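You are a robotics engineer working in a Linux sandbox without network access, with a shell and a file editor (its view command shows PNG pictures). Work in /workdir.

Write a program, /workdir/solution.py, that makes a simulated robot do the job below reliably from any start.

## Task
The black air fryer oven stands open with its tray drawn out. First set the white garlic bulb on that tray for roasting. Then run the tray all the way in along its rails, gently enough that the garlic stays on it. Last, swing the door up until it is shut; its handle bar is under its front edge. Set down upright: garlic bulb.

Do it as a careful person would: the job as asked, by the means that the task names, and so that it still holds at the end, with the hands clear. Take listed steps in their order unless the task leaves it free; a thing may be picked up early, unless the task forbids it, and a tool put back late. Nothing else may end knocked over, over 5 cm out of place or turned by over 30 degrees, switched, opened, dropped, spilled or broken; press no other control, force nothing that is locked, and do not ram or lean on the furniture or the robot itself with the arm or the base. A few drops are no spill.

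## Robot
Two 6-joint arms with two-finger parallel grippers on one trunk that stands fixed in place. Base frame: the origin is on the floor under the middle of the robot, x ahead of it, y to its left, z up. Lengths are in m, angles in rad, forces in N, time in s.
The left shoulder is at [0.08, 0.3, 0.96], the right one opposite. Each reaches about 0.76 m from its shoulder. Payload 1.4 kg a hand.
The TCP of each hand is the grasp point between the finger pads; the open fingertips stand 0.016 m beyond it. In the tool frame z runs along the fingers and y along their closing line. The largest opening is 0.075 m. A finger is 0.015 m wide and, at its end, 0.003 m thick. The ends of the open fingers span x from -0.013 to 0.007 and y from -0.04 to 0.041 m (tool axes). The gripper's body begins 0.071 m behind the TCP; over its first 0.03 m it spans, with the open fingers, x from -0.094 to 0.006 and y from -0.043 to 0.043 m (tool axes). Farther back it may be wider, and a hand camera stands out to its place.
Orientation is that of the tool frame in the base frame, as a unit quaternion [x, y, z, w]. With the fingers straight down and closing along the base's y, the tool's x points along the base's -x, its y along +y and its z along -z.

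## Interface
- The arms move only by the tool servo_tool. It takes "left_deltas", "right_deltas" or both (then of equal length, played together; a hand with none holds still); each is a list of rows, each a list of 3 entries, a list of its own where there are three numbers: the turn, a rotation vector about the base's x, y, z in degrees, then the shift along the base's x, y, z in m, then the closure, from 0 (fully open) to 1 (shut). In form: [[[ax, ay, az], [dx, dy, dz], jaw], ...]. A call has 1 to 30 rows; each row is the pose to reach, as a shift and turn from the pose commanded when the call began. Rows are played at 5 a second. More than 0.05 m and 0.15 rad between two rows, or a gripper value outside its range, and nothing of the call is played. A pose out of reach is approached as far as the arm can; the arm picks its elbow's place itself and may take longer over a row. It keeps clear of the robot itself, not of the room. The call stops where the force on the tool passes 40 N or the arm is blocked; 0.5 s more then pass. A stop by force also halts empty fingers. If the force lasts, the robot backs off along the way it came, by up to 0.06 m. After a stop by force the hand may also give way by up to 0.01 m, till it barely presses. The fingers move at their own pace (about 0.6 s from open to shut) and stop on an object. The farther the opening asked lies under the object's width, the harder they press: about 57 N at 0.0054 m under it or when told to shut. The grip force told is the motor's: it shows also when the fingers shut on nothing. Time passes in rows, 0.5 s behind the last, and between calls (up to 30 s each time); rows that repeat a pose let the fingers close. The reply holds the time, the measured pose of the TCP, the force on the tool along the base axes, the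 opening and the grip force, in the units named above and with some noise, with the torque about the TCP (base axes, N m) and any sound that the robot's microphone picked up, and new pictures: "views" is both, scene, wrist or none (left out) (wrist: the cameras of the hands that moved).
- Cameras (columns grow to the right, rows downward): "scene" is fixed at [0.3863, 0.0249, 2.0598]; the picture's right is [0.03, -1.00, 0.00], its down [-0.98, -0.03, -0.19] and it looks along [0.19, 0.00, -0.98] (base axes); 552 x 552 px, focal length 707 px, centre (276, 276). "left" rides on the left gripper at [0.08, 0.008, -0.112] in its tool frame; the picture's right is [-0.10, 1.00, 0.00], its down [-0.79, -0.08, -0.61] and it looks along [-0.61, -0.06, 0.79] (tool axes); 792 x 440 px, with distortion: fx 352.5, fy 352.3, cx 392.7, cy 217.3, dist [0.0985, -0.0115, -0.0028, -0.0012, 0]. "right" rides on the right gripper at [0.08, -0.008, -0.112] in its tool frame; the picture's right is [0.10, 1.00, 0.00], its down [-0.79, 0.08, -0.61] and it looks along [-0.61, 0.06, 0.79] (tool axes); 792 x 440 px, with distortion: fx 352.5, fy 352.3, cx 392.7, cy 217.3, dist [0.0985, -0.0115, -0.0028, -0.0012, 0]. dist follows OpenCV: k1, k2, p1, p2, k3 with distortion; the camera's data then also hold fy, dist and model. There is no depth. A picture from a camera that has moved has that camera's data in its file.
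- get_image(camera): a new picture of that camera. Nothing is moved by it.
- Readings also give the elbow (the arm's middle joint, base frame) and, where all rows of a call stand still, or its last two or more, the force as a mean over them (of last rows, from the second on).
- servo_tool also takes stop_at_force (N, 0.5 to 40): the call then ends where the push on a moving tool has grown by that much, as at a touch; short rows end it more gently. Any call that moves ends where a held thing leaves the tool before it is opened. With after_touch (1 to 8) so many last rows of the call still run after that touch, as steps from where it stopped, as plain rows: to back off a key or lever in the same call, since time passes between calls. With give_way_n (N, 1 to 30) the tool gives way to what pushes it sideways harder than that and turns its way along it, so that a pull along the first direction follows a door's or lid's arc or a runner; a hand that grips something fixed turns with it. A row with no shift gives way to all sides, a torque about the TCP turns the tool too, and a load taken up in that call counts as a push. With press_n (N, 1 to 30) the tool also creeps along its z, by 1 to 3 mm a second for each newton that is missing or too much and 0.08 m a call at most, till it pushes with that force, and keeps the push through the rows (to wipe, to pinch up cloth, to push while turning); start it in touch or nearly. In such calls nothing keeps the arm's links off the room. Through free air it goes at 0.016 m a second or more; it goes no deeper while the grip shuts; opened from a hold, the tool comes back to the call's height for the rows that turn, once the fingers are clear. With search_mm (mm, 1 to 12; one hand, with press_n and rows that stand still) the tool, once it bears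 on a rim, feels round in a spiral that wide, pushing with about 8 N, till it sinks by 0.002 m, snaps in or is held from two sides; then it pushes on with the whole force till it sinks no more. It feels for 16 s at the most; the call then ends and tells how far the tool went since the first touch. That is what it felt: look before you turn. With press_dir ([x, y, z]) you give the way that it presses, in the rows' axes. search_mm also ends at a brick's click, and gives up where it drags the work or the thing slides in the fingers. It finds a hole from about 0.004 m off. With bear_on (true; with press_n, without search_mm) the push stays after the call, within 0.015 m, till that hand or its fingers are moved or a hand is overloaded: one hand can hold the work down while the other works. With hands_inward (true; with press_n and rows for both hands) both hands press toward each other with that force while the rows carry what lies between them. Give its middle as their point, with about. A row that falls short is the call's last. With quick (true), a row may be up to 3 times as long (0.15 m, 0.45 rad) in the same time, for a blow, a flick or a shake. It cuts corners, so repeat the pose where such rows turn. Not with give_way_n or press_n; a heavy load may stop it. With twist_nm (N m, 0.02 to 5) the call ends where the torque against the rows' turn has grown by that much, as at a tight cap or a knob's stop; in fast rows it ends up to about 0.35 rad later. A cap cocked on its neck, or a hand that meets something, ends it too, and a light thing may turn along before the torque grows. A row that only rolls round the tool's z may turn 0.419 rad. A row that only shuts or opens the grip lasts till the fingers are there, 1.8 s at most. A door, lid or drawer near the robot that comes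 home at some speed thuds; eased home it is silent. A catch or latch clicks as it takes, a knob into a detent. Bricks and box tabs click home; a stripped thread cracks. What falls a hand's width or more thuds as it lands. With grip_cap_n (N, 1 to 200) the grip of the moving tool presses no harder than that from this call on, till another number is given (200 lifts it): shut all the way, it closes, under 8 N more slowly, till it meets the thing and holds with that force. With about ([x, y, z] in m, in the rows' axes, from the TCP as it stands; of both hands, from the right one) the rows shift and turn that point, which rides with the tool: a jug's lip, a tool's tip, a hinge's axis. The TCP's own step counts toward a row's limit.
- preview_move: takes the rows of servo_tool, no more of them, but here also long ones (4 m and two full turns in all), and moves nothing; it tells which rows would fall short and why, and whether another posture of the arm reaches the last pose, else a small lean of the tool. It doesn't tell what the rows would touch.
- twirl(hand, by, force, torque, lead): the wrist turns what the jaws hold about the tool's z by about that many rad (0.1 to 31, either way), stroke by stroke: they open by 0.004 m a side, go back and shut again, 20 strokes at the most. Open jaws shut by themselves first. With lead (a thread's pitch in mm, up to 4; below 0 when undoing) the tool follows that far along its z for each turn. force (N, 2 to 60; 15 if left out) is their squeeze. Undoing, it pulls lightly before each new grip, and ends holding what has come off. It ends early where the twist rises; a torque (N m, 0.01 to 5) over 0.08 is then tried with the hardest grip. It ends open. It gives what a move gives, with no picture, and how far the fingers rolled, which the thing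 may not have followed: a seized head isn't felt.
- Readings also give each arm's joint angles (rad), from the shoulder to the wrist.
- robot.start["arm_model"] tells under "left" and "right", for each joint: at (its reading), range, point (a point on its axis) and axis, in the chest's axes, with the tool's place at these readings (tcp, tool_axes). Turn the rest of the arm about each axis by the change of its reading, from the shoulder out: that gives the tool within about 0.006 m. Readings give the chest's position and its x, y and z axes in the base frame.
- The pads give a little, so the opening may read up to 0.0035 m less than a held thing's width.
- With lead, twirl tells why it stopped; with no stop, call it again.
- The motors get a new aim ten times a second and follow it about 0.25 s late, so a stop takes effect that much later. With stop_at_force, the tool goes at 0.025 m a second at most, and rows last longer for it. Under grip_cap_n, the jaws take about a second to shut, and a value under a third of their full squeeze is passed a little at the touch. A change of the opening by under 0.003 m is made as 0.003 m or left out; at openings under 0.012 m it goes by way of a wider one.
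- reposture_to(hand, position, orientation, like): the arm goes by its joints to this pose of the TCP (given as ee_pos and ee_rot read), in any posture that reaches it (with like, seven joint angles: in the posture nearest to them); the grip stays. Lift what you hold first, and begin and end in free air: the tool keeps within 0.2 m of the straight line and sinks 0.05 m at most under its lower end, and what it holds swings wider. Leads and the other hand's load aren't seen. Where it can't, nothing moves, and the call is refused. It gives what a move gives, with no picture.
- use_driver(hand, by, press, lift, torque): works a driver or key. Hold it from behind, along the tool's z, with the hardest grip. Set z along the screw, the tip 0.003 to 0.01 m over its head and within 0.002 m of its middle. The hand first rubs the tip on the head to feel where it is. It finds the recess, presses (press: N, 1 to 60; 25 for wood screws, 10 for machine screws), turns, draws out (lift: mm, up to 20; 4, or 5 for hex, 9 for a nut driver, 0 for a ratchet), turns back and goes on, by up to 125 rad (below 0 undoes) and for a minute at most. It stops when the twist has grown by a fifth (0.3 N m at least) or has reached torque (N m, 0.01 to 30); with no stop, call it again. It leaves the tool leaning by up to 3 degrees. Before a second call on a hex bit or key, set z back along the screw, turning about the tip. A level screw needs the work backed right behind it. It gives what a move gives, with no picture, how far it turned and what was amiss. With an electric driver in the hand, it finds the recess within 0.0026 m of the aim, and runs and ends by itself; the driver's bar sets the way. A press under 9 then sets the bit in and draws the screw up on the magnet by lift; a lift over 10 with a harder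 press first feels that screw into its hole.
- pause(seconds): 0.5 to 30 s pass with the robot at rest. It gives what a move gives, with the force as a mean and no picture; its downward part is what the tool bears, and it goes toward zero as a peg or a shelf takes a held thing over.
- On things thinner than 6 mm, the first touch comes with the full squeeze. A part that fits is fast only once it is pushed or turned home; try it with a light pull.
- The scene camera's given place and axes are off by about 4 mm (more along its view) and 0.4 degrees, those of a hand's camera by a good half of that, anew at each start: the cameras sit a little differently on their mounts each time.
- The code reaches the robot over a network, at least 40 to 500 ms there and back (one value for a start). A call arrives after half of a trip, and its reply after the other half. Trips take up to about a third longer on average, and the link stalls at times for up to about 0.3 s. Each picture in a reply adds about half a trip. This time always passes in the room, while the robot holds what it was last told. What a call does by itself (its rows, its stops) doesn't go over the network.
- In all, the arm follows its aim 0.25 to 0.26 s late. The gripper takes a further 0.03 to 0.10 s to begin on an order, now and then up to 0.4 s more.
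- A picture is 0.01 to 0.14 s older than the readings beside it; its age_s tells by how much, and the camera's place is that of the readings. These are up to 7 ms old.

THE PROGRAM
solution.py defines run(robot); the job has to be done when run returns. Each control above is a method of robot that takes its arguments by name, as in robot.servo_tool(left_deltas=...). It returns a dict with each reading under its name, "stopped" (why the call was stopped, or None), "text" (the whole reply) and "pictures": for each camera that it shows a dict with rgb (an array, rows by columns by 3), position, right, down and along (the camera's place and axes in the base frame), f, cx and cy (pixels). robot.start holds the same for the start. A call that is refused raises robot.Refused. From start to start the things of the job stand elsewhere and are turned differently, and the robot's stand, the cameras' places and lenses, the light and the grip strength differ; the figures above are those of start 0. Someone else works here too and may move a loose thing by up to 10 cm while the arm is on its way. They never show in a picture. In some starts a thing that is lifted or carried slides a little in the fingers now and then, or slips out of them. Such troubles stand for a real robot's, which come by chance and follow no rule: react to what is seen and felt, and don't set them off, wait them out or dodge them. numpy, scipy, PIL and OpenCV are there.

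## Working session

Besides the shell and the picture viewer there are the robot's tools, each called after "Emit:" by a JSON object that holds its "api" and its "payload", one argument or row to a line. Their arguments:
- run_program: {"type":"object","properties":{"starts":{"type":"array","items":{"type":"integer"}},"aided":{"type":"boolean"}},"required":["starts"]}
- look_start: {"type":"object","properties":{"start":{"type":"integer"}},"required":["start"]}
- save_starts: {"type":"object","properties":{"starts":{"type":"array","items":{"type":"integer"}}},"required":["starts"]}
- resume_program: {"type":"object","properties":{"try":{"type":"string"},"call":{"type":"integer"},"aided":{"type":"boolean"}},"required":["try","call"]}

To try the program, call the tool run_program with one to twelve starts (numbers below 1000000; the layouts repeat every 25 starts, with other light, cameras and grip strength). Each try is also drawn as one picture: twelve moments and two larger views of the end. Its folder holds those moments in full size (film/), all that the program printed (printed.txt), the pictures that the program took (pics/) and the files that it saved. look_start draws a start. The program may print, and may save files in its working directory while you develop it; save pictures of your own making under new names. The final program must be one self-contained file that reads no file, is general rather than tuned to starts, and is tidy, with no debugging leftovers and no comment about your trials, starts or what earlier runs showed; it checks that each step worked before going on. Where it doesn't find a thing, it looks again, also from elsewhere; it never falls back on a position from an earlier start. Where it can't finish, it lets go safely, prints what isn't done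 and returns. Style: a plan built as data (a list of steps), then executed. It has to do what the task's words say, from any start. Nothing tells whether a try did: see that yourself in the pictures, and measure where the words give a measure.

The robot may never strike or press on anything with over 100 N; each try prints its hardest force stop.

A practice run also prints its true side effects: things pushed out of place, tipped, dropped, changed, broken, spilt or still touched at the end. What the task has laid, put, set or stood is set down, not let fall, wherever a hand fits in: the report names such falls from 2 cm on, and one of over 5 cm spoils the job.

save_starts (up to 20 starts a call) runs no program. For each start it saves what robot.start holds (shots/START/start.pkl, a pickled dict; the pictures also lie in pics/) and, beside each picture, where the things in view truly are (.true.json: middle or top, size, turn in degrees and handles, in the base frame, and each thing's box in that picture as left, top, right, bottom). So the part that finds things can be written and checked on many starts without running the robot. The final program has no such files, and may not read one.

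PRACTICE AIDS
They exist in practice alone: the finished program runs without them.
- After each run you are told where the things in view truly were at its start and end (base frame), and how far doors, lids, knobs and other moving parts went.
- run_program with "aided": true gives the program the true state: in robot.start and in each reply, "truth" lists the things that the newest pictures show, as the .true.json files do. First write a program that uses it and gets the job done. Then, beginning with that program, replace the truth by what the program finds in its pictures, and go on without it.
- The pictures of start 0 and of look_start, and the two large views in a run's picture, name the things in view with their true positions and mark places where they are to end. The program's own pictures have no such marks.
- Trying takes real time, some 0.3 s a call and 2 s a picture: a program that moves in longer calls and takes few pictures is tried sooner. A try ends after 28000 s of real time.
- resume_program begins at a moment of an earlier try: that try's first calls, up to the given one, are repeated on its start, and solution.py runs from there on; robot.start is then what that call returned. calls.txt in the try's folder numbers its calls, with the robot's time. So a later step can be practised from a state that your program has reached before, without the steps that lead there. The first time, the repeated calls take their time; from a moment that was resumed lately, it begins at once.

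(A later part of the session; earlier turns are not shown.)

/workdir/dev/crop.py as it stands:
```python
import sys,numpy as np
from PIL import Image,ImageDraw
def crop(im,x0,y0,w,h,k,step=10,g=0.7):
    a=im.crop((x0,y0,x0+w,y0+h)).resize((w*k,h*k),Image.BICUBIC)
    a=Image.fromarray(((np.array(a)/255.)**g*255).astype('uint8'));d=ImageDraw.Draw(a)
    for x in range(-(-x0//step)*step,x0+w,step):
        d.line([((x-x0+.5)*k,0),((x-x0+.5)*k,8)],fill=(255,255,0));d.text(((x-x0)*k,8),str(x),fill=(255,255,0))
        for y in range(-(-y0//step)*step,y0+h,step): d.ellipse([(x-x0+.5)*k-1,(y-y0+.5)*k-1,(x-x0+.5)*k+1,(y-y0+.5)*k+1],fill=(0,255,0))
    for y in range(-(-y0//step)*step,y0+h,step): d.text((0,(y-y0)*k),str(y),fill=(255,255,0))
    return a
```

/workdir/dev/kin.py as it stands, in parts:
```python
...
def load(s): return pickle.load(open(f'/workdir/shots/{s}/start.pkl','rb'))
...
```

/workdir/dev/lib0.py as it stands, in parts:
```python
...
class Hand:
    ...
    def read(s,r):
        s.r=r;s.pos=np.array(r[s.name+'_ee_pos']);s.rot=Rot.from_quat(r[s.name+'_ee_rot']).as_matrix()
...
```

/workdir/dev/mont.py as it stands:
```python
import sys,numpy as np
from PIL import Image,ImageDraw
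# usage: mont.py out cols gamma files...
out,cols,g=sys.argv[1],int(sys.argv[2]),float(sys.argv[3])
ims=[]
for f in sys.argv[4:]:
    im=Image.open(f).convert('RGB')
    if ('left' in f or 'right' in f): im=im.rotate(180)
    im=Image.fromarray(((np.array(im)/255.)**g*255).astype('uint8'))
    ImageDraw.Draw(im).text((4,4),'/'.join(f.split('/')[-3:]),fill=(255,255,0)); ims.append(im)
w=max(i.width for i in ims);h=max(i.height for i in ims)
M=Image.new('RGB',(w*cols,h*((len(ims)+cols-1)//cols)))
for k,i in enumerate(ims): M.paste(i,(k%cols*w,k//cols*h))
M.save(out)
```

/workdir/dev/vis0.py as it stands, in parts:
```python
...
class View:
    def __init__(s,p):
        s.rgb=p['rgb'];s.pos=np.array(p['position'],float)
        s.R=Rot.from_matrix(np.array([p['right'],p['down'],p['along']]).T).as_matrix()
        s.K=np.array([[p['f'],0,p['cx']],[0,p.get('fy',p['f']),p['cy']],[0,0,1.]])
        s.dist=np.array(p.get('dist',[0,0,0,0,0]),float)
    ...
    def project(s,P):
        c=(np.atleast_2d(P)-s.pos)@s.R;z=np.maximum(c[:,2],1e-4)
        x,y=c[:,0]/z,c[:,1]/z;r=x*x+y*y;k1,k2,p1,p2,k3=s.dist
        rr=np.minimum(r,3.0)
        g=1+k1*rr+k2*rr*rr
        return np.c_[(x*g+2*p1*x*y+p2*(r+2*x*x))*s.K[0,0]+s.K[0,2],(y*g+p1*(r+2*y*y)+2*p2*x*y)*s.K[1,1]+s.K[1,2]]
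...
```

View /workdir/pics/z.png

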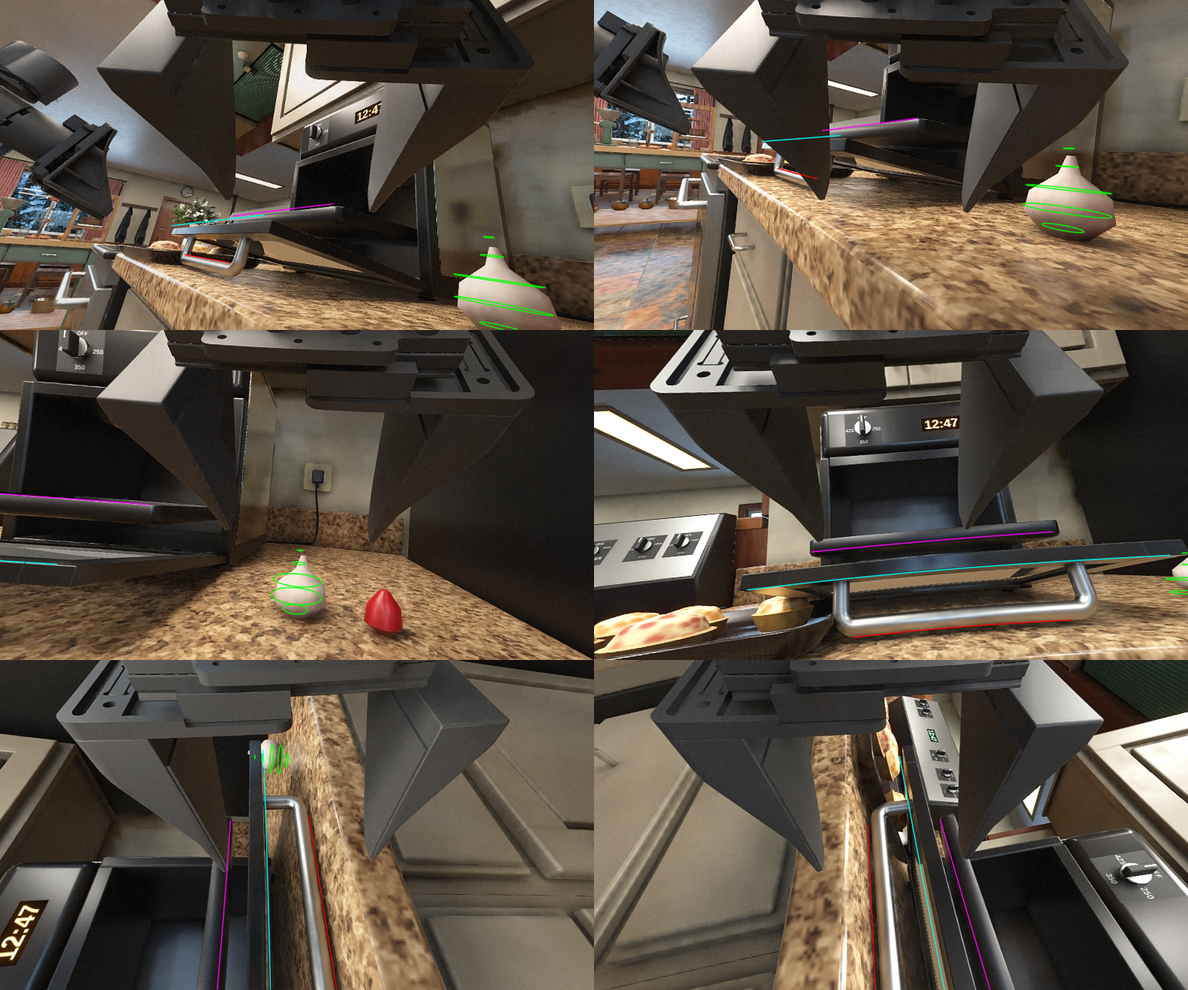

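View /workdir/pics/z2.png

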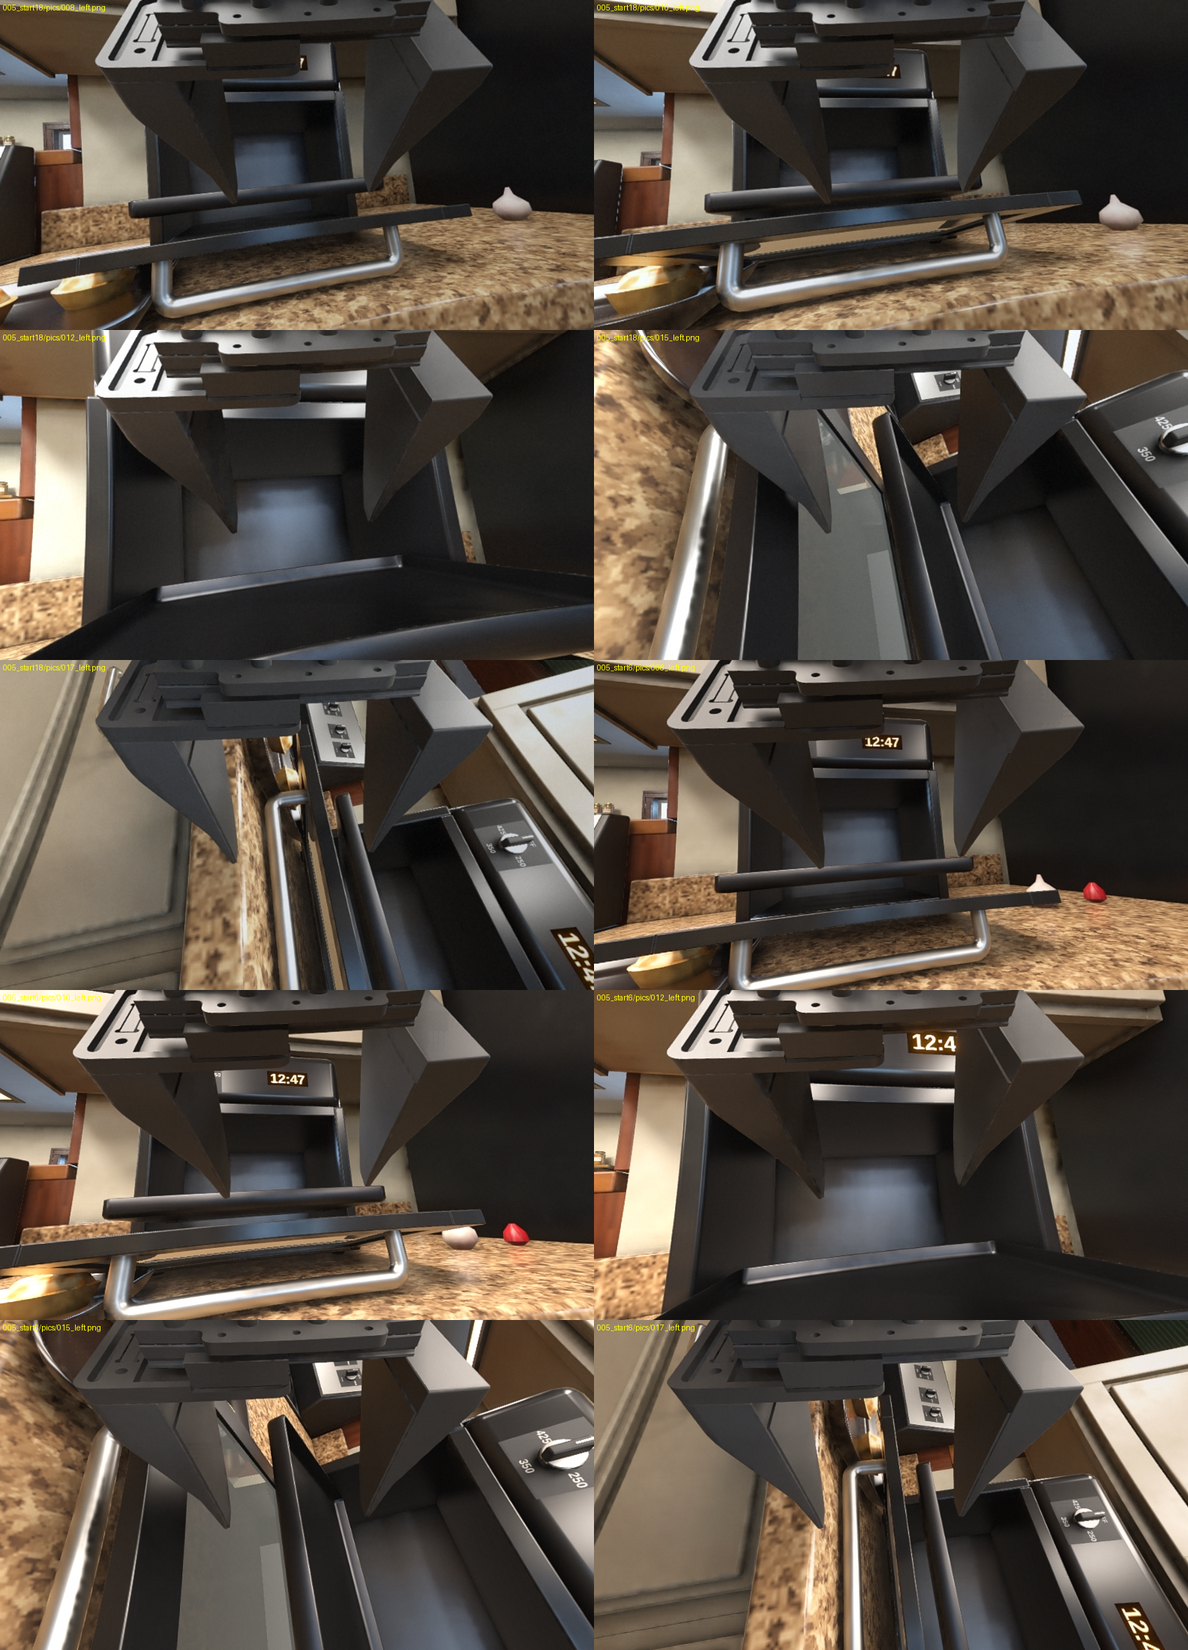

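```bash
cd /workdir; F=""; for s in 0 18 13 14 19 21 7 6; do F="$F runs/005_start$s/pics/$(ls runs/005_start$s/pics | grep right.png | tail -1)"; done; python3 dev/mont.py pics/z.png 2 1 $F; python3 -c "
from PIL import Image
a=Image.open('pics/z.png');a.resize((a.width*3//4,a.height*3//4),Image.LANCZOS).save('pics/z.png')"
```

```text
(no output)
```

View /workdir/pics/z.png

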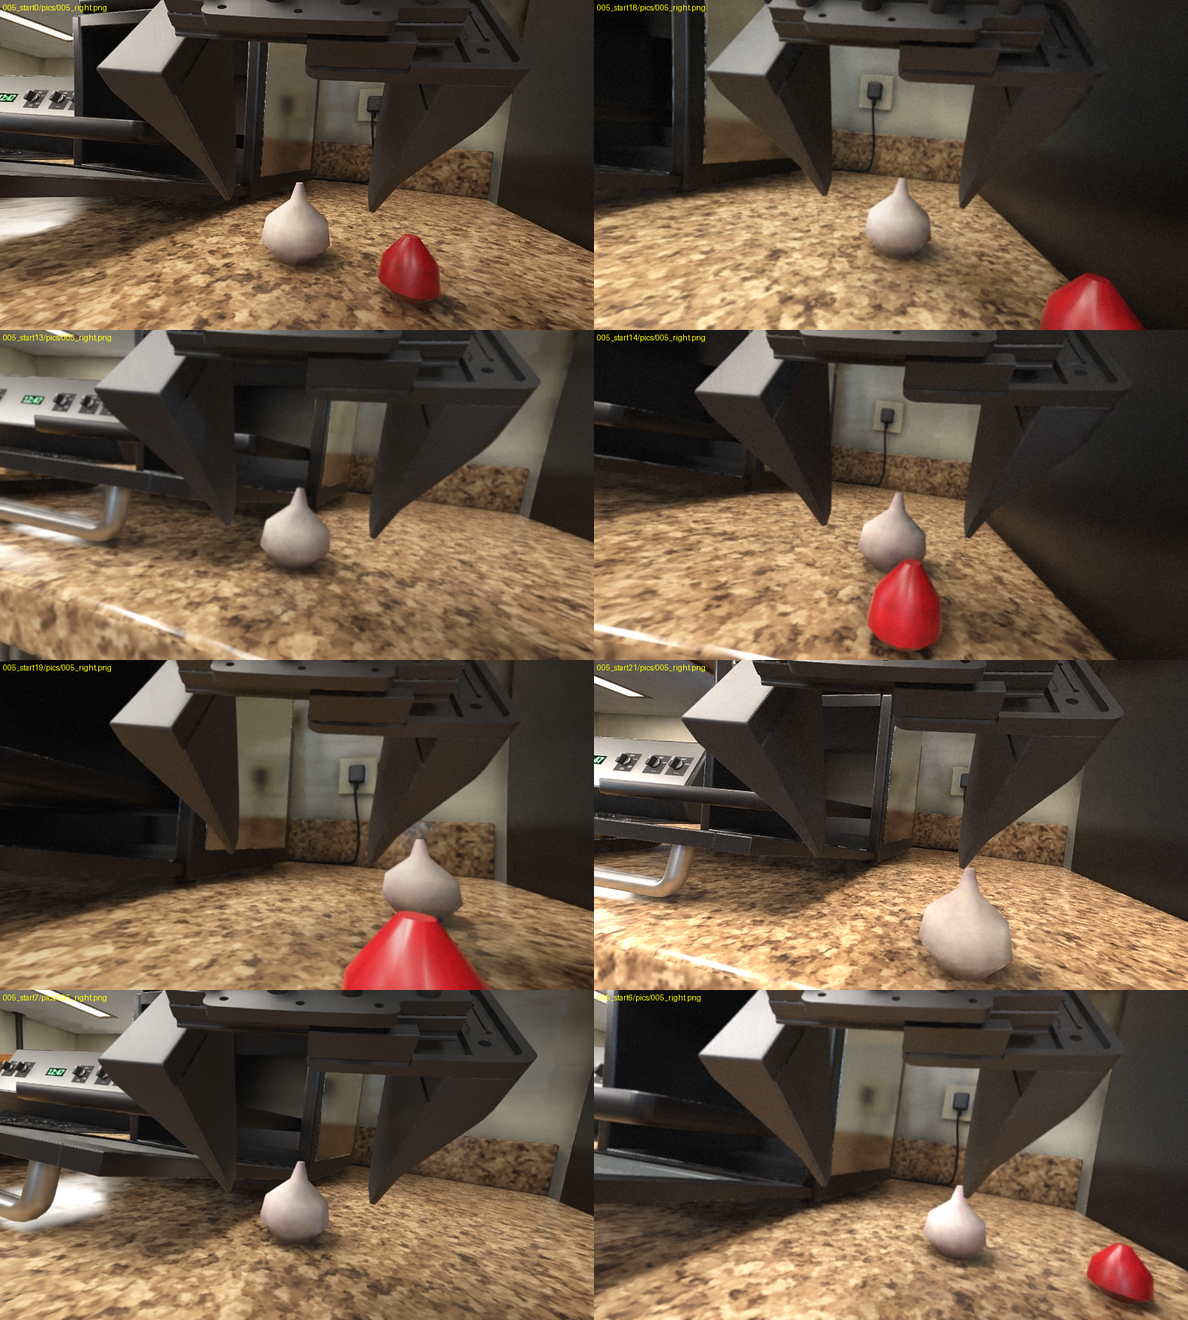

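```bash
cd /workdir/dev; cat > t2.py <<'EOF'
from vis0 import *
import json
from PIL import Image
np.set_printoptions(precision=2)
tiles=[]
for s in range(40):
    d=pickle.load(open(f'../shots/{s}/start.pkl','rb'));v=View(d['pictures']['scene'])
    t=json.load(open(f'../shots/{s}/pics/000_scene.true.json'))['things']
    g=[x for x in t if x['name']=='garlic bulb'][0]['centre']
    u=v.project([g[0],g[1],0.938])[0]
    Y,X=np.mgrid[:552,:552];r=np.hypot(X-u[0],Y-u[1])
    I=v.rgb.astype(float)+2
    def st(m):
        x=I[m];return np.r_[np.median(x[:,1]),np.percentile(np.log(x[:,0]/x[:,2]),[10,50,90]),np.median(np.log(x[:,0]*x[:,2]/x[:,1]**2))]
    if s%3==0: print(s,st(r<8),st((r>25)&(r<45)))
    tiles.append(cv2.resize(cv2.getRectSubPix(v.rgb,(60,60),tuple(u)),(150,150),interpolation=cv2.INTER_CUBIC))
Image.fromarray(np.vstack([np.hstack(tiles[k:k+10]) for k in range(0,40,10)])).save('../pics/z.png')
for s in (0,18,13,14,7,6):
    L=pickle.load(open(f'../runs/005_start{s}/log.pkl','rb'))
    r=dict(L)['g2'];I=r['pictures']['right']['rgb'].astype(float)+2
    b=[x for x in r['truth'] if x['name']=='garlic bulb'][0]
    c={0:(296,232),18:(304,225),13:(296,208),14:(298,208),7:(296,222),6:(361,240)}[s];u=(791-c[0]/.75,439-c[1]/.75)
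    Y,X=np.mgrid[:440,:792];r=np.hypot(X-u[0],Y-u[1])
    print(s,st(r<25),st((r>60)&(r<120)&(Y<u[1])))
print(b)
EOF
python3 t2.py
```

```text
0 [239.     0.08   0.1    0.14  -0.02] [134.     0.42   0.54   0.76  -0.1 ]
3 [209.     0.13   0.16   0.21   0.03] [124.     0.5    0.62   0.76  -0.1 ]
6 [144.     0.24   0.29   0.41   0.05] [122.     0.56   0.69   0.85  -0.08]
9 [210.5    0.12   0.14   0.18  -0.01] [111.     0.09   0.51   0.7   -0.09]
12 [192.5    0.14   0.16   0.19   0.02] [132.     0.47   0.59   0.71  -0.11]
15 [216.     0.1    0.12   0.14  -0.02] [127.     0.45   0.58   0.82  -0.12]
18 [257.    -0.     0.     0.04   0.  ] [231.     0.23   0.4    0.62  -0.21]
21 [204.     0.09   0.12   0.18   0.04] [135.     0.42   0.54   0.75  -0.08]
24 [132.     0.14   0.17   0.3    0.03] [126.     0.45   0.57   0.75  -0.1 ]
27 [202.     0.11   0.14   0.18   0.02] [128.     0.44   0.57   0.77  -0.1 ]
30 [217.     0.11   0.16   0.22  -0.02] [138.     0.49   0.6    0.73  -0.13]
33 [89.5   0.13  0.25  0.35  0.02] [118.     0.45   0.55   0.66  -0.11]
36 [176.     0.24   0.28   0.44   0.06] [128.     0.55   0.7    0.97  -0.07]
39 [159.     0.33   0.35   0.52   0.03] [107.     0.57   0.76   1.19  -0.07]
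0 [173.     0.17   0.2    0.26   0.  ] [125.     0.51   0.61   0.7   -0.1 ]
18 [176.     0.12   0.17   0.25  -0.  ] [137.     0.46   0.54   0.61  -0.11]
13 [162.     0.14   0.17   0.21   0.  ] [119.     0.47   0.56   0.63  -0.09]
14 [165.     0.16   0.19   0.25   0.05] [118.     0.5    0.6    1.48  -0.07]
7 [154.     0.13   0.16   0.22   0.03] [124.     0.48   0.57   0.63  -0.09]
6 [200.     0.04   0.15   0.25   0.06] [151.     0.44   0.51   0.57  -0.07]
{'name': 'garlic bulb', 'centre': [0.74, -0.22, 0.943], 'size': [0.052, 0.045, 0.057], 'yaw': 41.0, 'tilt': 0, 'foot_top_z': [0.914, 0.971]}
```

View /workdir/pics/z.png

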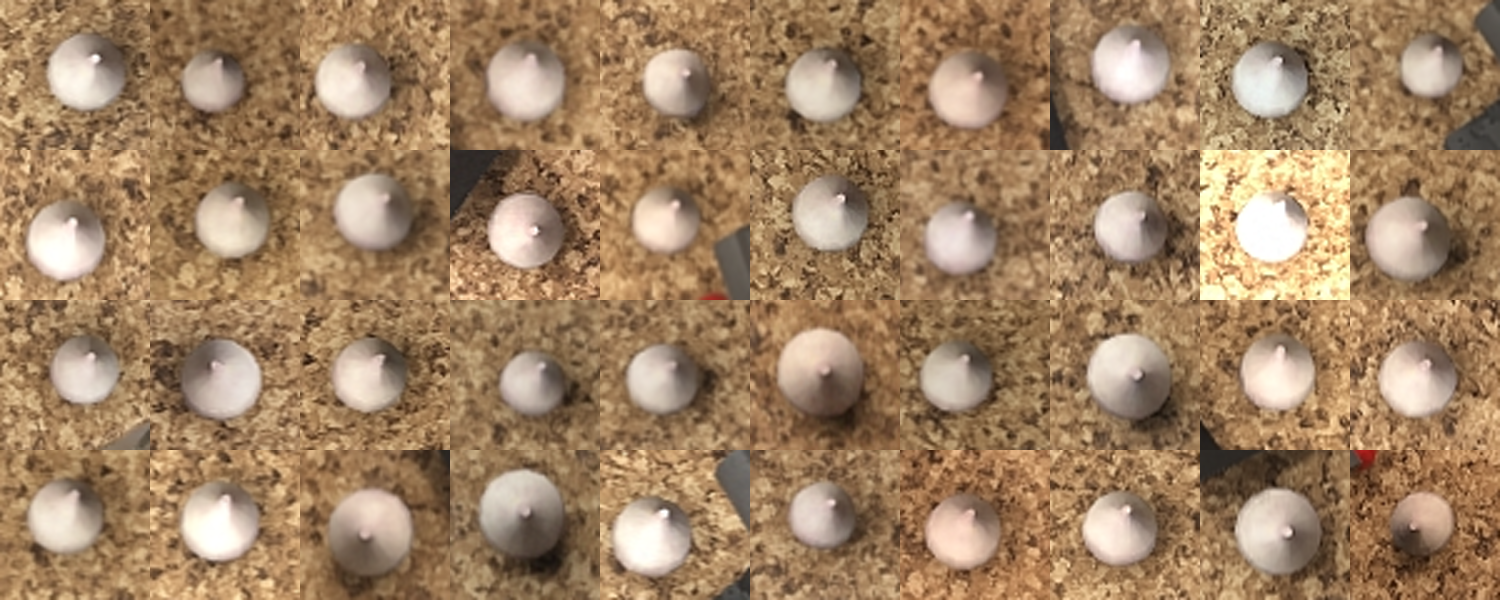

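```bash
cd /workdir/dev; cat > t3.py <<'EOF'
from vis0 import *
import json
from PIL import Image
from crop import crop
xs=np.arange(0.12,-0.33,-0.001);ys=np.arange(0.24,-0.24,-0.001)
X,Y=np.meshgrid(xs,ys,indexing='ij')
th=np.radians(81.85)
outs=[]
for name,Z in (('door',0.934+(-X)/np.tan(th)+0.006),('tray',0*X+1.007)):
    ims=[]
    for s in range(40):
        d=pickle.load(open(f'../shots/{s}/start.pkl','rb'));v=View(d['pictures']['scene'])
        t=json.load(open(f'../shots/{s}/pics/000_scene.true.json'))['things']
        pv=[x for x in t if x['name']=='air fryer oven door'][0]['pivot']
        uv=v.project(np.c_[X.ravel()+pv[0],Y.ravel()+pv[1],Z.ravel()]).reshape(*X.shape,2).astype('float32')
        im=cv2.remap(v.rgb,uv[...,0],uv[...,1],cv2.INTER_CUBIC,borderMode=cv2.BORDER_REPLICATE)
        ims.append(np.log(im.astype('float32')+8))
    ims=np.array(ims);ref=ims[0].mean(2)
    box=(slice(150,400),slice(40,440)) if name=='door' else (slice(130,290),slice(70,410))
    for it in range(3):
        sh=[]
        for im in ims:
            hp=lambda a: cv2.GaussianBlur(a,(0,0),1.5)-cv2.GaussianBlur(a,(0,0),8)
            m=cv2.matchTemplate(hp(im.mean(2))[box[0].start-25:box[0].stop+25,box[1].start-25:box[1].stop+25],hp(ref)[box],cv2.TM_CCOEFF_NORMED)
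            sh.append(np.array(cv2.minMaxLoc(m)[3])-25)
        sh=np.array(sh,float);sh-=np.mean(sh,0)
        al=np.array([cv2.warpAffine(im,np.float32([[1,0,-a],[0,1,-b]]),im.shape[1::-1],borderMode=cv2.BORDER_REPLICATE) for im,(a,b) in zip(ims,sh)])
        avg=np.median(al,0);ref=avg.mean(2)
    print(name,sh.std(0),np.abs(sh).max(0))
    outs.append(np.clip(np.exp(avg)-8,0,255).astype('uint8'))
    def peaks(p,c):
        g=np.gradient(p);return [(round(c[i],4),round(g[i],2)) for i in range(1,len(g)-1) if abs(g[i])>0.035 and abs(g[i])>=abs(g[i-1]) and abs(g[i])>=abs(g[i+1])]
    print('x',[(float(a),round(float(b),2)) for a,b in peaks(ref[:,200:300].mean(1),xs)])
    r=ref[300:350] if name=='door' else ref[180:250]
    print('y',[(float(a),round(float(b),2)) for a,b in peaks(r.mean(0),ys)])
    if name=='door': print('y',[(float(a),round(float(b),2)) for a,b in peaks(ref[255:275].mean(0),ys)])
a=np.hstack(outs);Image.fromarray(((a/255.)**.6*255).astype('uint8')).resize((1440,675),Image.BICUBIC).save('../pics/z.png')
EOF
python3 t3.py
```

```text
door [6.8187 4.914 ] [14.825 11.05 ]
x [(-0.127, 0.19), (-0.13, -0.28), (-0.134, 0.21), (-0.221, -0.17), (-0.248, 0.13), (-0.253, 0.19), (-0.297, -0.06), (-0.299, -0.05)]
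y [(0.22, -0.14), (0.177, 0.08), (0.147, -0.07), (0.144, 0.21), (-0.144, -0.14), (-0.173, 0.19), (-0.186, 0.04), (-0.191, 0.05)]
y [(0.234, -0.04), (0.207, 0.4), (0.194, -0.04), (0.175, -0.51), (0.147, -0.04), (0.144, 0.19), (-0.144, -0.18), (-0.173, 0.25), (-0.186, 0.07), (-0.19, 0.06)]
tray [7.4497 4.9623] [22.55  11.025]
x [(0.106, -0.05), (0.096, -0.07), (0.093, 0.3), (0.09, -0.21), (0.086, -0.05), (0.081, 0.44), (0.077, -0.38), (-0.144, 0.5), (-0.148, -0.48), (-0.15, 0.28), (-0.23, -0.12), (-0.256, 0.19), (-0.259, -0.07), (-0.261, 0.19), (-0.305, -0.05)]
y [(0.159, -0.25), (0.155, -0.44), (0.149, 0.23), (-0.148, -0.13), (-0.154, -0.24), (-0.171, 0.33), (-0.175, 0.05), (-0.18, 0.06)]
```

View /workdir/pics/z.png

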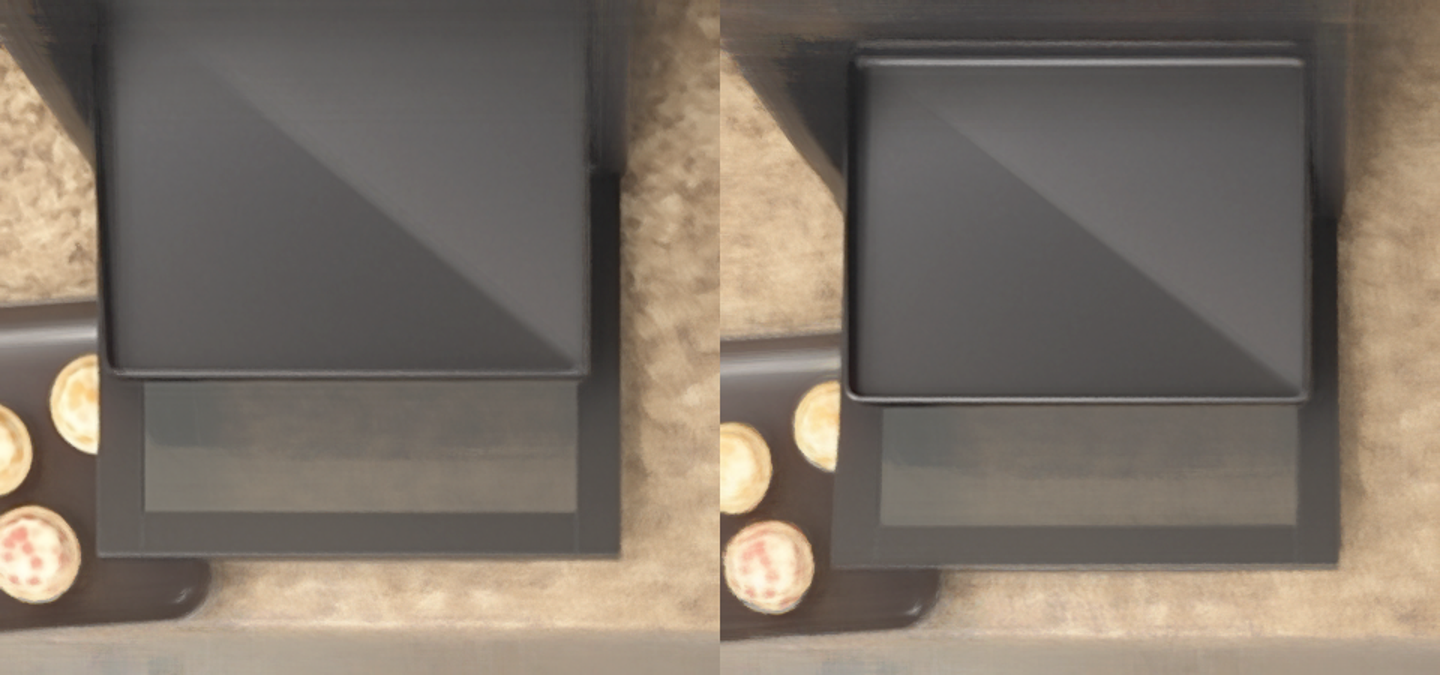

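```bash
cd /workdir/dev; cat > p1_base.py <<'EOF'
"""Set the garlic on the air fryer's tray, run the tray in and shut the door.

The scene camera gives the layout. The hands are read several degrees and
millimetres off, so before each fine move a hand's own camera corrects it: its
turn from the kitchen's straight edges, its place from the outline of the oven
or of the garlic.
"""
from collections import namedtuple
from dataclasses import dataclass, field
from itertools import product

import cv2
import numpy as np
from scipy import ndimage
from scipy.optimize import least_squares, minimize
from scipy.spatial.transform import Rotation

X, Y, Z = np.eye(3)

# Sizes of the things (m). Oven axes: from the counter under the middle of the
# hinge, x into the oven, y to the left, z up.
COUNTER_Z = 0.914
HINGE_Z = 0.020
DOOR_OPEN = np.radians(81.8)
DOOR_LENGTH, DOOR_HALF_WIDTH = 0.254, 0.174
DOOR_INNER, DOOR_OUTER = -0.001, 0.011
WINDOW_TOP, WINDOW_HALF_WIDTH = 0.224, 0.144
BAR_ALONG, BAR_OUT, BAR_HALF_LENGTH, BAR_RADIUS = 0.2363, 0.043, 0.085, 0.007
TRAY_FRONT, TRAY_DEPTH, TRAY_HALF_WIDTH, TRAY_TRAVEL = -0.148, 0.243, 0.155, 0.17
TRAY_BOTTOM, TRAY_FLOOR, TRAY_RIM = 0.076, 0.079, 0.094
OVEN_DEPTH, OVEN_HEIGHT = 0.33, 0.39
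GARLIC_RINGS = np.array([[0.012, 0.0], [0.025, 0.013], [0.024, 0.028],
                         [0.0065, 0.044], [0.003, 0.057]])
GARLIC_WAIST = 0.021


class Trouble(Exception):
    """A step that cannot be completed."""


def unit(v):
    return v / np.linalg.norm(v, axis=-1, keepdims=True)


def turn(vector):
    return Rotation.from_rotvec(vector).as_matrix()


def turn_vector(matrix):
    return Rotation.from_matrix(matrix).as_rotvec()


def grid(*axes):
    return np.stack(np.meshgrid(*axes, indexing="ij"), -1).reshape(-1, len(axes))


def span(limit, step):
    return step * np.arange(-round(limit / step), round(limit / step) + 1)


def heading(v):
    return np.degrees(np.arctan2(v[1], v[0]))


def attitude(yaw, pitch, roll=0.0):
    """Tool axes for fingers that point along yaw and down by pitch (degrees)."""
    level = np.array([-Z, Y, X]).T
    return Rotation.from_euler("ZYX", [yaw, pitch, roll], degrees=True).as_matrix() @ level


def finger_shape(side, opening):
    """Corners of one finger's blade and of its base, in tool axes."""
    def slab(z, back, thickness):
        return [[x, side * (opening / 2 + t), z] for x in (0.007, -back) for t in (0.0, thickness)]
    return (np.array(slab(0.016, 0.008, 0.003) + slab(-0.03, 0.038, 0.014)),
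            np.array(slab(-0.03, 0.038, 0.014) + slab(-0.055, 0.085, 0.032) + slab(-0.068, 0.085, 0.032)))


@dataclass
class Oven:
    origin: np.ndarray
    yaw: float = 0.0
    door: float = DOOR_OPEN
    tray_in: float = 0.0

    @property
    def axes(self):
        return turn(self.yaw * Z)

    def world(self, points):
        return self.origin + np.asarray(points, float) @ self.axes.T

    def local(self, points):
        return (np.asarray(points, float) - self.origin) @ self.axes

    def on_door(self, along, y, out, angle=None):
        """The point so far up the door from its hinge and out from its plane."""
        angle = self.door if angle is None else angle
        s, c = np.sin(angle), np.cos(angle)
        return self.world([-along * s - out * c, y, HINGE_Z + along * c - out * s])

    def on_tray(self, back, y, z):
        """The point so far behind the tray's front rim."""
        return self.world([TRAY_FRONT + self.tray_in + back, y, z])


EOF
cat > p2_vision.py <<'EOF'
# ---------------------------------------------------------------- pictures

def sample(image, pixels):
    return ndimage.map_coordinates(image, [pixels[..., 1], pixels[..., 0]], order=1)


def gradient(image, blur):
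    return [ndimage.gaussian_filter(image, blur, order=order) * blur for order in ((0, 1), (1, 0))]


def whiteness(rgb):
    """High on the garlic; low on the yellow stone and on everything dark."""
    return rgb[..., 2] - 0.55 * rgb[..., 1]


def yellowness(rgb):
    return np.log((rgb[..., 1] + 8) / (rgb[..., 2] + 8))


def redness(rgb):
    return np.log((rgb[..., 0] + 8) / (rgb[..., 1] + 8))


class View:
    """A picture with its camera."""

    def __init__(self, picture):
        self.rgb = np.asarray(picture["rgb"], np.float32)
        self.grey = np.log(self.rgb.mean(2) + 20)
        self.eye = np.array(picture["position"], float)
        axes = np.array([picture[key] for key in ("right", "down", "along")]).T
        self.axes = Rotation.from_matrix(axes).as_matrix()
        self.focal = np.array([picture["f"], picture.get("fy", picture["f"])])
        self.centre = np.array([picture["cx"], picture["cy"]])
        self.lens = np.array(picture.get("dist", np.zeros(5)), float)
        self.free = np.ones(self.grey.shape, np.float32)

    def project(self, points):
        local = (np.asarray(points) - self.eye) @ self.axes
        depth = np.maximum(local[..., 2], 1e-3)
        x, y = local[..., 0] / depth, local[..., 1] / depth
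        r = np.minimum(x * x + y * y, 3.0)
        k1, k2, p1, p2, k3 = self.lens
        gain = 1 + r * (k1 + r * (k2 + r * k3))
        bent = [x * gain + 2 * p1 * x * y + p2 * (r + 2 * x * x),
                y * gain + 2 * p2 * x * y + p1 * (r + 2 * y * y)]
        return np.stack(bent, -1) * self.focal + self.centre

    def rays(self, pixels):
        flat = (np.reshape(pixels, (-1, 1, 2)) - self.centre) / self.focal
        flat = cv2.undistortPoints(flat, np.eye(3), self.lens).reshape(-1, 2)
        return unit(np.c_[flat, np.ones(len(flat))]) @ self.axes.T

    def hide(self, points, margin=9):
        """Leave the convex outline of these points out of all fits."""
        pixels = np.clip(self.project(points), -5000, 5000).astype(np.int32)
        outline = cv2.convexHull(pixels)
        cv2.fillConvexPoly(self.free, outline, 0.0)
        cv2.polylines(self.free, [outline], True, 0.0, 2 * margin)

    def move(self, rotation, about, shift):
        self.axes = rotation @ self.axes
        self.eye = about + rotation @ (self.eye - about) + shift


class Plan:
    """The scene picture redrawn from straight above, true to scale at one height."""
    STEP = 0.002

    def __init__(self, view, height):
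        self.xs = np.arange(0.3, 1.05, self.STEP)
        self.ys = np.arange(-0.7, 0.65, self.STEP)
        self.points = grid(self.xs, self.ys, [height]).reshape(len(self.xs), -1, 3)
        pixels = view.project(self.points).astype(np.float32)
        self.rgb = cv2.remap(view.rgb, pixels, None, cv2.INTER_LINEAR, borderMode=cv2.BORDER_REPLICATE)
        self.seen = sample(view.free, pixels) > 0.5


def edge_match(view, slopes, edges, shifts):
    """How well straight edges (end, end, weight) lie on the picture's edges, for each shift."""
    points, tangents, weights = [], [], []
    for a, b, weight in edges:
        pieces = max(1, round(np.linalg.norm(b - a) / 0.03))
        steps = (np.arange(6 * pieces) + 0.5) / (6 * pieces)
        points.append(a + np.outer(steps, b - a))
        tangents.append(np.tile(unit(b - a), (len(steps), 1)))
        weights += [weight / pieces] * pieces
    points, tangents = np.concatenate(points), np.concatenate(tangents)
    along = unit(view.project(points + 1e-3 * tangents) - view.project(points))
    pixels = view.project(points + shifts[:, None])
    across = sample(slopes[0], pixels) * along[:, 1] - sample(slopes[1], pixels) * along[:, 0]
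    response = (across / (np.abs(across) + 0.06)).reshape(len(shifts), -1, 6)
    return np.abs(response.mean(2)) @ weights / np.sum(weights)


def edge_slopes(view, blur):
    return [slope * view.free for slope in gradient(view.grey, blur)]


def align_edges(view, edges, stages, reach):
    """The shift that lays the edges on the picture, coarse to fine, and its match."""
    shift = np.zeros(3)
    moves = np.asarray(reach) > 0
    for step, blur in stages:
        shifts = shift + grid(*[span(limit, step) for limit in reach])
        match = edge_match(view, edge_slopes(view, blur), edges, shifts)
        shift, reach = shifts[match.argmax()], 1.5 * step * moves
    return shift, match.max()


def tube_edges(a, b, radius, eye, weight):
    side = radius * unit(np.cross(b - a, a - eye))
    return [(a + side, b + side, weight), (a - side, b - side, weight)]


def handle_edges(oven, eye):
    ends = (-BAR_HALF_LENGTH, BAR_HALF_LENGTH)
    edges = tube_edges(*(oven.on_door(BAR_ALONG, 0.85 * y, BAR_OUT) for y in ends), BAR_RADIUS, eye, 2.0)
    for y in ends:
        post = (oven.on_door(BAR_ALONG, y, out) for out in (DOOR_OUTER + 0.006, BAR_OUT - 0.008))
        edges += tube_edges(*post, BAR_RADIUS, eye, 1.0)
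    return edges


def door_end_edges(oven):
    corners = [oven.on_door(DOOR_LENGTH, side * DOOR_HALF_WIDTH, out)
               for side, out in ((-1, DOOR_INNER), (1, DOOR_INNER), (1, DOOR_OUTER), (-1, DOOR_OUTER))]
    return [(corners[i - 1], corners[i], weight) for i, weight in enumerate((0.5, 1.5, 0.5, 1.5))]


def tray_front_edges(oven):
    corners = [oven.on_tray(0.005, side * TRAY_HALF_WIDTH, z)
               for side, z in ((-1, TRAY_RIM), (1, TRAY_RIM), (1, TRAY_BOTTOM), (-1, TRAY_BOTTOM))]
    return [(corners[i - 1], corners[i], weight) for i, weight in enumerate((0.5, 1.0, 0.5, 1.0))]


def door_plan_edges(oven):
    """The edges of the open door and of its window that show from above."""
    def at(along, y):
        return oven.on_door(along, y, DOOR_INNER)
    edges = []
    for top, half in ((DOOR_LENGTH, DOOR_HALF_WIDTH), (WINDOW_TOP, WINDOW_HALF_WIDTH)):
        edges.append((at(top, -half), at(top, half), 2.0))
        edges += [(at(0.15, y), at(top, y), 1.0) for y in (-half, half)]
    return edges


def find_oven(view):
    """The open oven in the scene picture, or None."""
    plan = Plan(view, COUNTER_Z + 0.055)
    stone = np.clip(yellowness(plan.rgb) / np.percentile(yellowness(plan.rgb)[plan.seen], 80), 0, 1)
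    dark = ((0.5 - stone) * plan.seen)[::2, ::2].astype(np.float32)
    offsets = grid(span(0.3, 2 * plan.STEP), span(0.3, 2 * plan.STEP), [0.0])
    side = round(np.sqrt(len(offsets)))
    candidates = []
    for yaw in np.radians(span(24, 3)):
        x, y, _ = (offsets @ turn(yaw * Z)).T
        x, y = x + DOOR_LENGTH * np.sin(DOOR_OPEN), np.abs(y) - DOOR_HALF_WIDTH
        depth = np.minimum(x, -y)
        kernel = (np.sign(depth) * (np.abs(depth) < 0.028) * (x < 0.2)).reshape(side, side)
        match = cv2.filter2D(dark, -1, kernel.astype(np.float32), borderType=cv2.BORDER_CONSTANT)
        x, y, _ = plan.points[::2, ::2][np.unravel_index(match.argmax(), match.shape)]
        candidates.append((match.max(), yaw, np.array([x, y, COUNTER_Z])))
    _, rough_yaw, origin = max(candidates, key=lambda c: c[0])
    front = Oven(origin, rough_yaw).world(-0.22 * X)
    best, best_match = None, 0.2
    for yaw in rough_yaw + np.radians(span(4, 0.5)):
        oven = Oven(front + 0.22 * turn(yaw * Z) @ X, yaw)
        shift, match = align_edges(view, door_plan_edges(oven), ((0.002, 1.2), (0.0007, 1.0)), (0.016, 0.016, 0))
        if match > best_match:
            best, best_match = Oven(oven.origin + shift, yaw), match
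    return best


def room_tilt(view, room, guess, doubt):
    """The turn that lays the picture's straight lines along the room's axes."""
    grey = (255 * (view.rgb.mean(2) / 255) ** 0.7).astype(np.uint8)
    lines = cv2.createLineSegmentDetector().detect(grey)[0]
    if lines is None:
        return guess
    a, b = lines.reshape(-1, 2, 2).astype(float).transpose(1, 0, 2)
    length = np.linalg.norm(b - a, axis=1)
    keep = (length > 22) & (sample(view.free, (3 * a + b) / 4) * sample(view.free, (a + 3 * b) / 4) > 0.5)
    if keep.sum() < 6:
        return guess
    normals = unit(np.cross(view.rays(a[keep]), view.rays(b[keep])))
    weight = np.minimum(length[keep], 100) / 50

    def misfit(vectors):
        return np.abs(normals @ np.swapaxes(turn(vectors), -1, -2) @ room).min(-1)

    offsets = grid(*[span(2.5 * doubt, doubt / 3)] * 3)
    votes = np.exp(-(misfit(guess + offsets) / 0.015) ** 2) @ weight
    best = guess + offsets[np.argmax(votes - 0.5 * (offsets ** 2).sum(1) / doubt ** 2)]
    for width in (0.02, 0.01):
        def residuals(v):
            return np.r_[np.sqrt(weight) * np.tanh(misfit(v) / width), 0.5 * (v - guess) / doubt]
        best = least_squares(residuals, best).x
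    return best


Bulb = namedtuple("Bulb", "waist axis match")


def garlic_outline(view, waist, axis):
    """Points along the garlic's outline in the picture, with their outward normals."""
    u = unit(np.cross(axis, [0.3, 0.9, 0.1]))
    angles = np.linspace(0, 2 * np.pi, 24, endpoint=False)
    circle = np.outer(np.cos(angles), u) + np.outer(np.sin(angles), np.cross(axis, u))
    radii, heights = GARLIC_RINGS.T[:, :, None, None]
    rings = view.project(waist + radii * circle + (heights - GARLIC_WAIST) * axis).astype(np.float32)
    body, stem = (cv2.convexHull(part.reshape(-1, 2)).reshape(-1, 2) for part in (rings[:4], rings[3:]))
    spacing = cv2.arcLength(body, True) / 70
    points, normals = [], []
    for hull, other in ((body, stem), (stem, body)):
        sides = np.roll(hull, -1, 0) - hull
        ends = np.cumsum(np.linalg.norm(sides, axis=1))
        walked = np.arange(spacing / 2, ends[-1], spacing)
        index = np.searchsorted(ends, walked)
        along = unit(sides[index])
        on_hull = hull[index] + sides[index] - along * (ends[index] - walked)[:, None]
        outward = along[:, ::-1] * [1, -1]
        outer = [cv2.pointPolygonTest(other, tuple(p), False) < 0 for p in (on_hull + outward).tolist()]
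        points.append(on_hull[outer])
        normals.append(outward[outer])
    return np.concatenate(points), np.concatenate(normals)


def leaning(lean):
    return turn([lean[0], lean[1], 0.0]) @ Z


def fit_garlic(view, near, reach, axes=(Z,), free_axis=False):
    """The garlic's pose near a place, from its outline in a hand's picture."""
    white = whiteness(view.rgb)
    level = 0.03 * np.percentile(view.rgb[..., 1], 85)
    hidden = ndimage.binary_dilation(ndimage.uniform_filter(redness(view.rgb), 3) > 0.8, iterations=4)

    def responder(blur):
        slopes = [slope * ~hidden for slope in gradient(white, blur)]

        def respond(points, normals):
            fall = -(sample(slopes[0], points) * normals[:, 0] + sample(slopes[1], points) * normals[:, 1])
            return (fall / (np.abs(fall) + level)).mean(-1)
        return respond

    coarse, fine = responder(3.0), responder(1.3)
    distance = np.linalg.norm(near - view.eye)
    middle = view.project(near)
    slides = grid(*[span(reach / distance * view.focal[0], 4.0)] * 2)
    guesses = []
    for axis in axes:
        points, normals = garlic_outline(view, near, axis)
        for scale in np.exp(span(min(reach / distance, 0.2), 0.05)):
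            match = coarse(middle + scale * (points[::2] - middle) + slides[:, None], normals[::2])
            waist = view.eye + view.rays(middle + slides[match.argmax()])[0] * distance / scale
            guesses.append(Bulb(waist, axis, match.max()))

    def refined(guess):
        frame = Rotation.align_vectors([guess.axis], [Z])[0].as_matrix()

        def pose(v):
            return guess.waist + 0.002 * v[:3], frame @ leaning(0.1 * v[3:]) if free_axis else guess.axis

        v = np.zeros(5 if free_axis else 3)
        for respond in (coarse, fine):
            result = minimize(lambda v: -respond(*garlic_outline(view, *pose(v))), v, method="Nelder-Mead",
                              options={"initial_simplex": np.vstack([v, v + np.eye(len(v))]),
                                       "xatol": 0.05, "fatol": 1e-3, "maxfev": 250})
            v = result.x
        return Bulb(*pose(v), -result.fun)

    guesses.sort(key=lambda bulb: -bulb.match)
    return max(map(refined, guesses[:2 + len(axes) // 4]), key=lambda bulb: bulb.match)


def find_garlic(view, height, allowed):
    """The place of the garlic's waist in the scene picture, taken to be at this height, or None."""
    plan = Plan(view, height)
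    white = whiteness(plan.rgb)
    offsets = grid(span(0.04, plan.STEP), span(0.04, plan.STEP))
    radius, angle = np.hypot(*offsets.T), np.arctan2(*offsets.T)
    side = round(np.sqrt(len(offsets)))

    def mean(where):
        return cv2.filter2D(white, -1, (where / where.sum()).reshape(side, side).astype(np.float32))

    contrasts = []
    for direction in np.radians(np.arange(0, 360, 45)):
        sector = np.cos(angle - direction) > np.cos(np.pi / 8)
        contrasts.append(mean(sector & (radius > 0.006) & (radius < 0.022))
                         - mean(sector & (radius > 0.028) & (radius < 0.038)))
    brightness = np.median(plan.rgb[plan.seen][:, 1]) + 20
    match = np.sort(contrasts, 0)[1:5].mean(0) / brightness * plan.seen * allowed(plan.points)
    if match.max() < 0.06:
        return None
    peak = np.unravel_index(match.argmax(), match.shape)
    return plan.points[peak], match.max()


EOF
cat > tv.py <<'EOF'
import pickle,json,sys,time
exec(open('/workdir/dev/p1_base.py').read()+open('/workdir/dev/p2_vision.py').read())
from PIL import Image
np.set_printoptions(precision=4,suppress=True,linewidth=170)
def thing(T,n,key=None): return [x for x in T if x['name']==n and (key is None or key in x)][0]
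def true_oven(T):
    pv=thing(T,'air fryer oven door')['pivot'];return Oven(np.array([pv[0],pv[1],COUNTER_Z]))
def hand_view(r,c):
    v=View(r['pictures'][c]);p=np.array(r[c+'_ee_pos']);R=Rotation.from_quat(r[c+'_ee_rot']).as_matrix();w=r[c+'_gripper_width']
    for s in (-1,1):
        for part in finger_shape(s,w): v.hide(p+part@R.T)
    v.hide(p+grid([0.007,-0.09],[-0.07,0.07],[-0.058,-0.1])@R.T)
    return v,p,R
def draw(v,edges=(),pts=None,flip=True,mask=False):
    im=(255*(v.rgb/255)**.8).astype('uint8').copy()
    if mask: im[v.free<.5]=im[v.free<.5]//2+np.array([0,0,80],'uint8')
    for a,b,_ in edges:
        cv2.polylines(im,[(v.project(np.linspace(a,b,8))*16).astype(np.int32)],False,(0,255,0),1,cv2.LINE_AA,4)
    if pts is not None:
        for q in pts: cv2.circle(im,tuple((q*16).astype(int).tolist()),12,(0,255,0),-1,cv2.LINE_AA,4)
    return im[::-1,::-1] if flip else im
def save(ims,cols,f='/workdir/pics/z.png',k=1):
    ims=list(ims)
    while len(ims)%cols: ims.append(ims[0]*0)
    a=np.vstack([np.hstack(ims[i:i+cols]) for i in range(0,len(ims),cols)])
    if k!=1: a=cv2.resize(a,None,fx=k,fy=k,interpolation=cv2.INTER_AREA if k<1 else cv2.INTER_CUBIC)
    Image.fromarray(a).save(f)
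EOF
cat > t4.py <<'EOF'
from tv import *
for s in range(40):
    d=pickle.load(open(f'../shots/{s}/start.pkl','rb'));v=View(d['pictures']['scene'])
    T=json.load(open(f'../shots/{s}/pics/000_scene.true.json'))['things']
    t=time.time();o=find_oven(v);t1=time.time()-t
    g=find_garlic(v,0.935,lambda p:(p[...,0]>0.45)&(p[...,0]<0.9))
    eo=(o.world(-0.22*X)-true_oven(T).world(-0.22*X))[:2]*1000;eg=(g[0]-thing(T,'garlic bulb')['centre'])[:2]*1000
    print(s,eo.round(),round(np.degrees(o.yaw),1),eg.round(),round(g[1],2),round(t1,1),end=' | ' if s%2==0 else '\n')
EOF
python3 t4.py
```

```text
0 [ 6. -8.] 0.0 [ 0. -5.] 0.52 0.5 | 1 [2. 7.] -0.5 [-3. 15.] 0.6 0.4
2 [-2. 13.] 0.0 [-8. 18.] 0.52 0.4 | 3 [ 0. -1.] 0.0 [-4.  3.] 0.58 0.4
4 [-5. -7.] 0.0 [-4. -1.] 0.42 0.4 | 5 [-4.  1.] 0.0 [-10.   5.] 0.57 0.4
6 [-8.  1.] 0.5 [-13.   7.] 0.45 0.4 | 7 [ 9. -5.] 0.0 [ 4. -2.] 0.62 0.4
8 [-1.  3.] 0.5 [-6.  7.] 0.63 0.4 | 9 [  6. -11.] -0.5 [ 1. -5.] 0.56 0.4
10 [-6.  5.] 0.0 [-11.  12.] 0.57 0.5 | 11 [ 5. -8.] 0.5 [ 2. -3.] 0.54 0.4
12 [10.  3.] 0.5 [5. 8.] 0.46 0.4 | 13 [-2. -4.] 0.0 [-6.  0.] 0.51 0.4
14 [3. 2.] 0.5 [4. 9.] 0.57 0.4 | 15 [10. -6.] 0.5 [ 5. -1.] 0.53 0.4
16 [-10.   7.] 0.0 [-13.  13.] 0.58 0.5 | 17 [ 6. -3.] 0.0 [ 0. -1.] 0.49 0.5
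18 [-3. -2.] 0.0 [-3.  4.] 0.51 0.5 | 19 [-10.   2.] 0.0 [-15.   5.] 0.46 0.5
20 [  2. -11.] -0.5 [-3. -6.] 0.56 0.5 | 21 [4. 0.] 0.0 [0. 3.] 0.48 0.4
22 [4. 4.] 0.0 [-3.  7.] 0.54 0.5 | 23 [-2. -9.] -0.5 [-5. -4.] 0.46 0.5
24 [-4.  4.] -0.5 [-8. 11.] 0.48 0.5 | 25 [85. -1.] 0.5 [ 16. 577.] 0.34 0.5
26 [ 4. 10.] 0.5 [-1. 17.] 0.58 0.5 | 27 [114.  -5.] 0.0 [0. 4.] 0.38 0.5
28 [ 3. -4.] 0.5 [ 0. -1.] 0.6 0.5 | 29 [-1.  3.] 0.5 [-4.  7.] 0.55 0.5
30 [10.  3.] 0.5 [6. 9.] 0.58 0.3 | 31 [5. 0.] 0.5 [1. 5.] 0.58 0.4
32 [108. -15.] 0.5 [-108.  654.] 0.35 0.4 | 33 [106.   1.] 0.0 [  0. 607.] 0.36 0.4
34 [ 1. 14.] 0.5 [-3. 19.] 0.64 0.4 | 35 [6. 4.] 0.0 [5. 8.] 0.48 0.4
36 [ 2. 10.] -0.5 [-6. 11.] 0.55 0.4 | 37 [2. 1.] 0.5 [-5.  6.] 0.56 0.4
38 [112. -15.] 0.5 [-2.  0.] 0.47 0.4 | 39 [102.  -5.] 0.0 [ 60. 705.] 0.36 0.4
```

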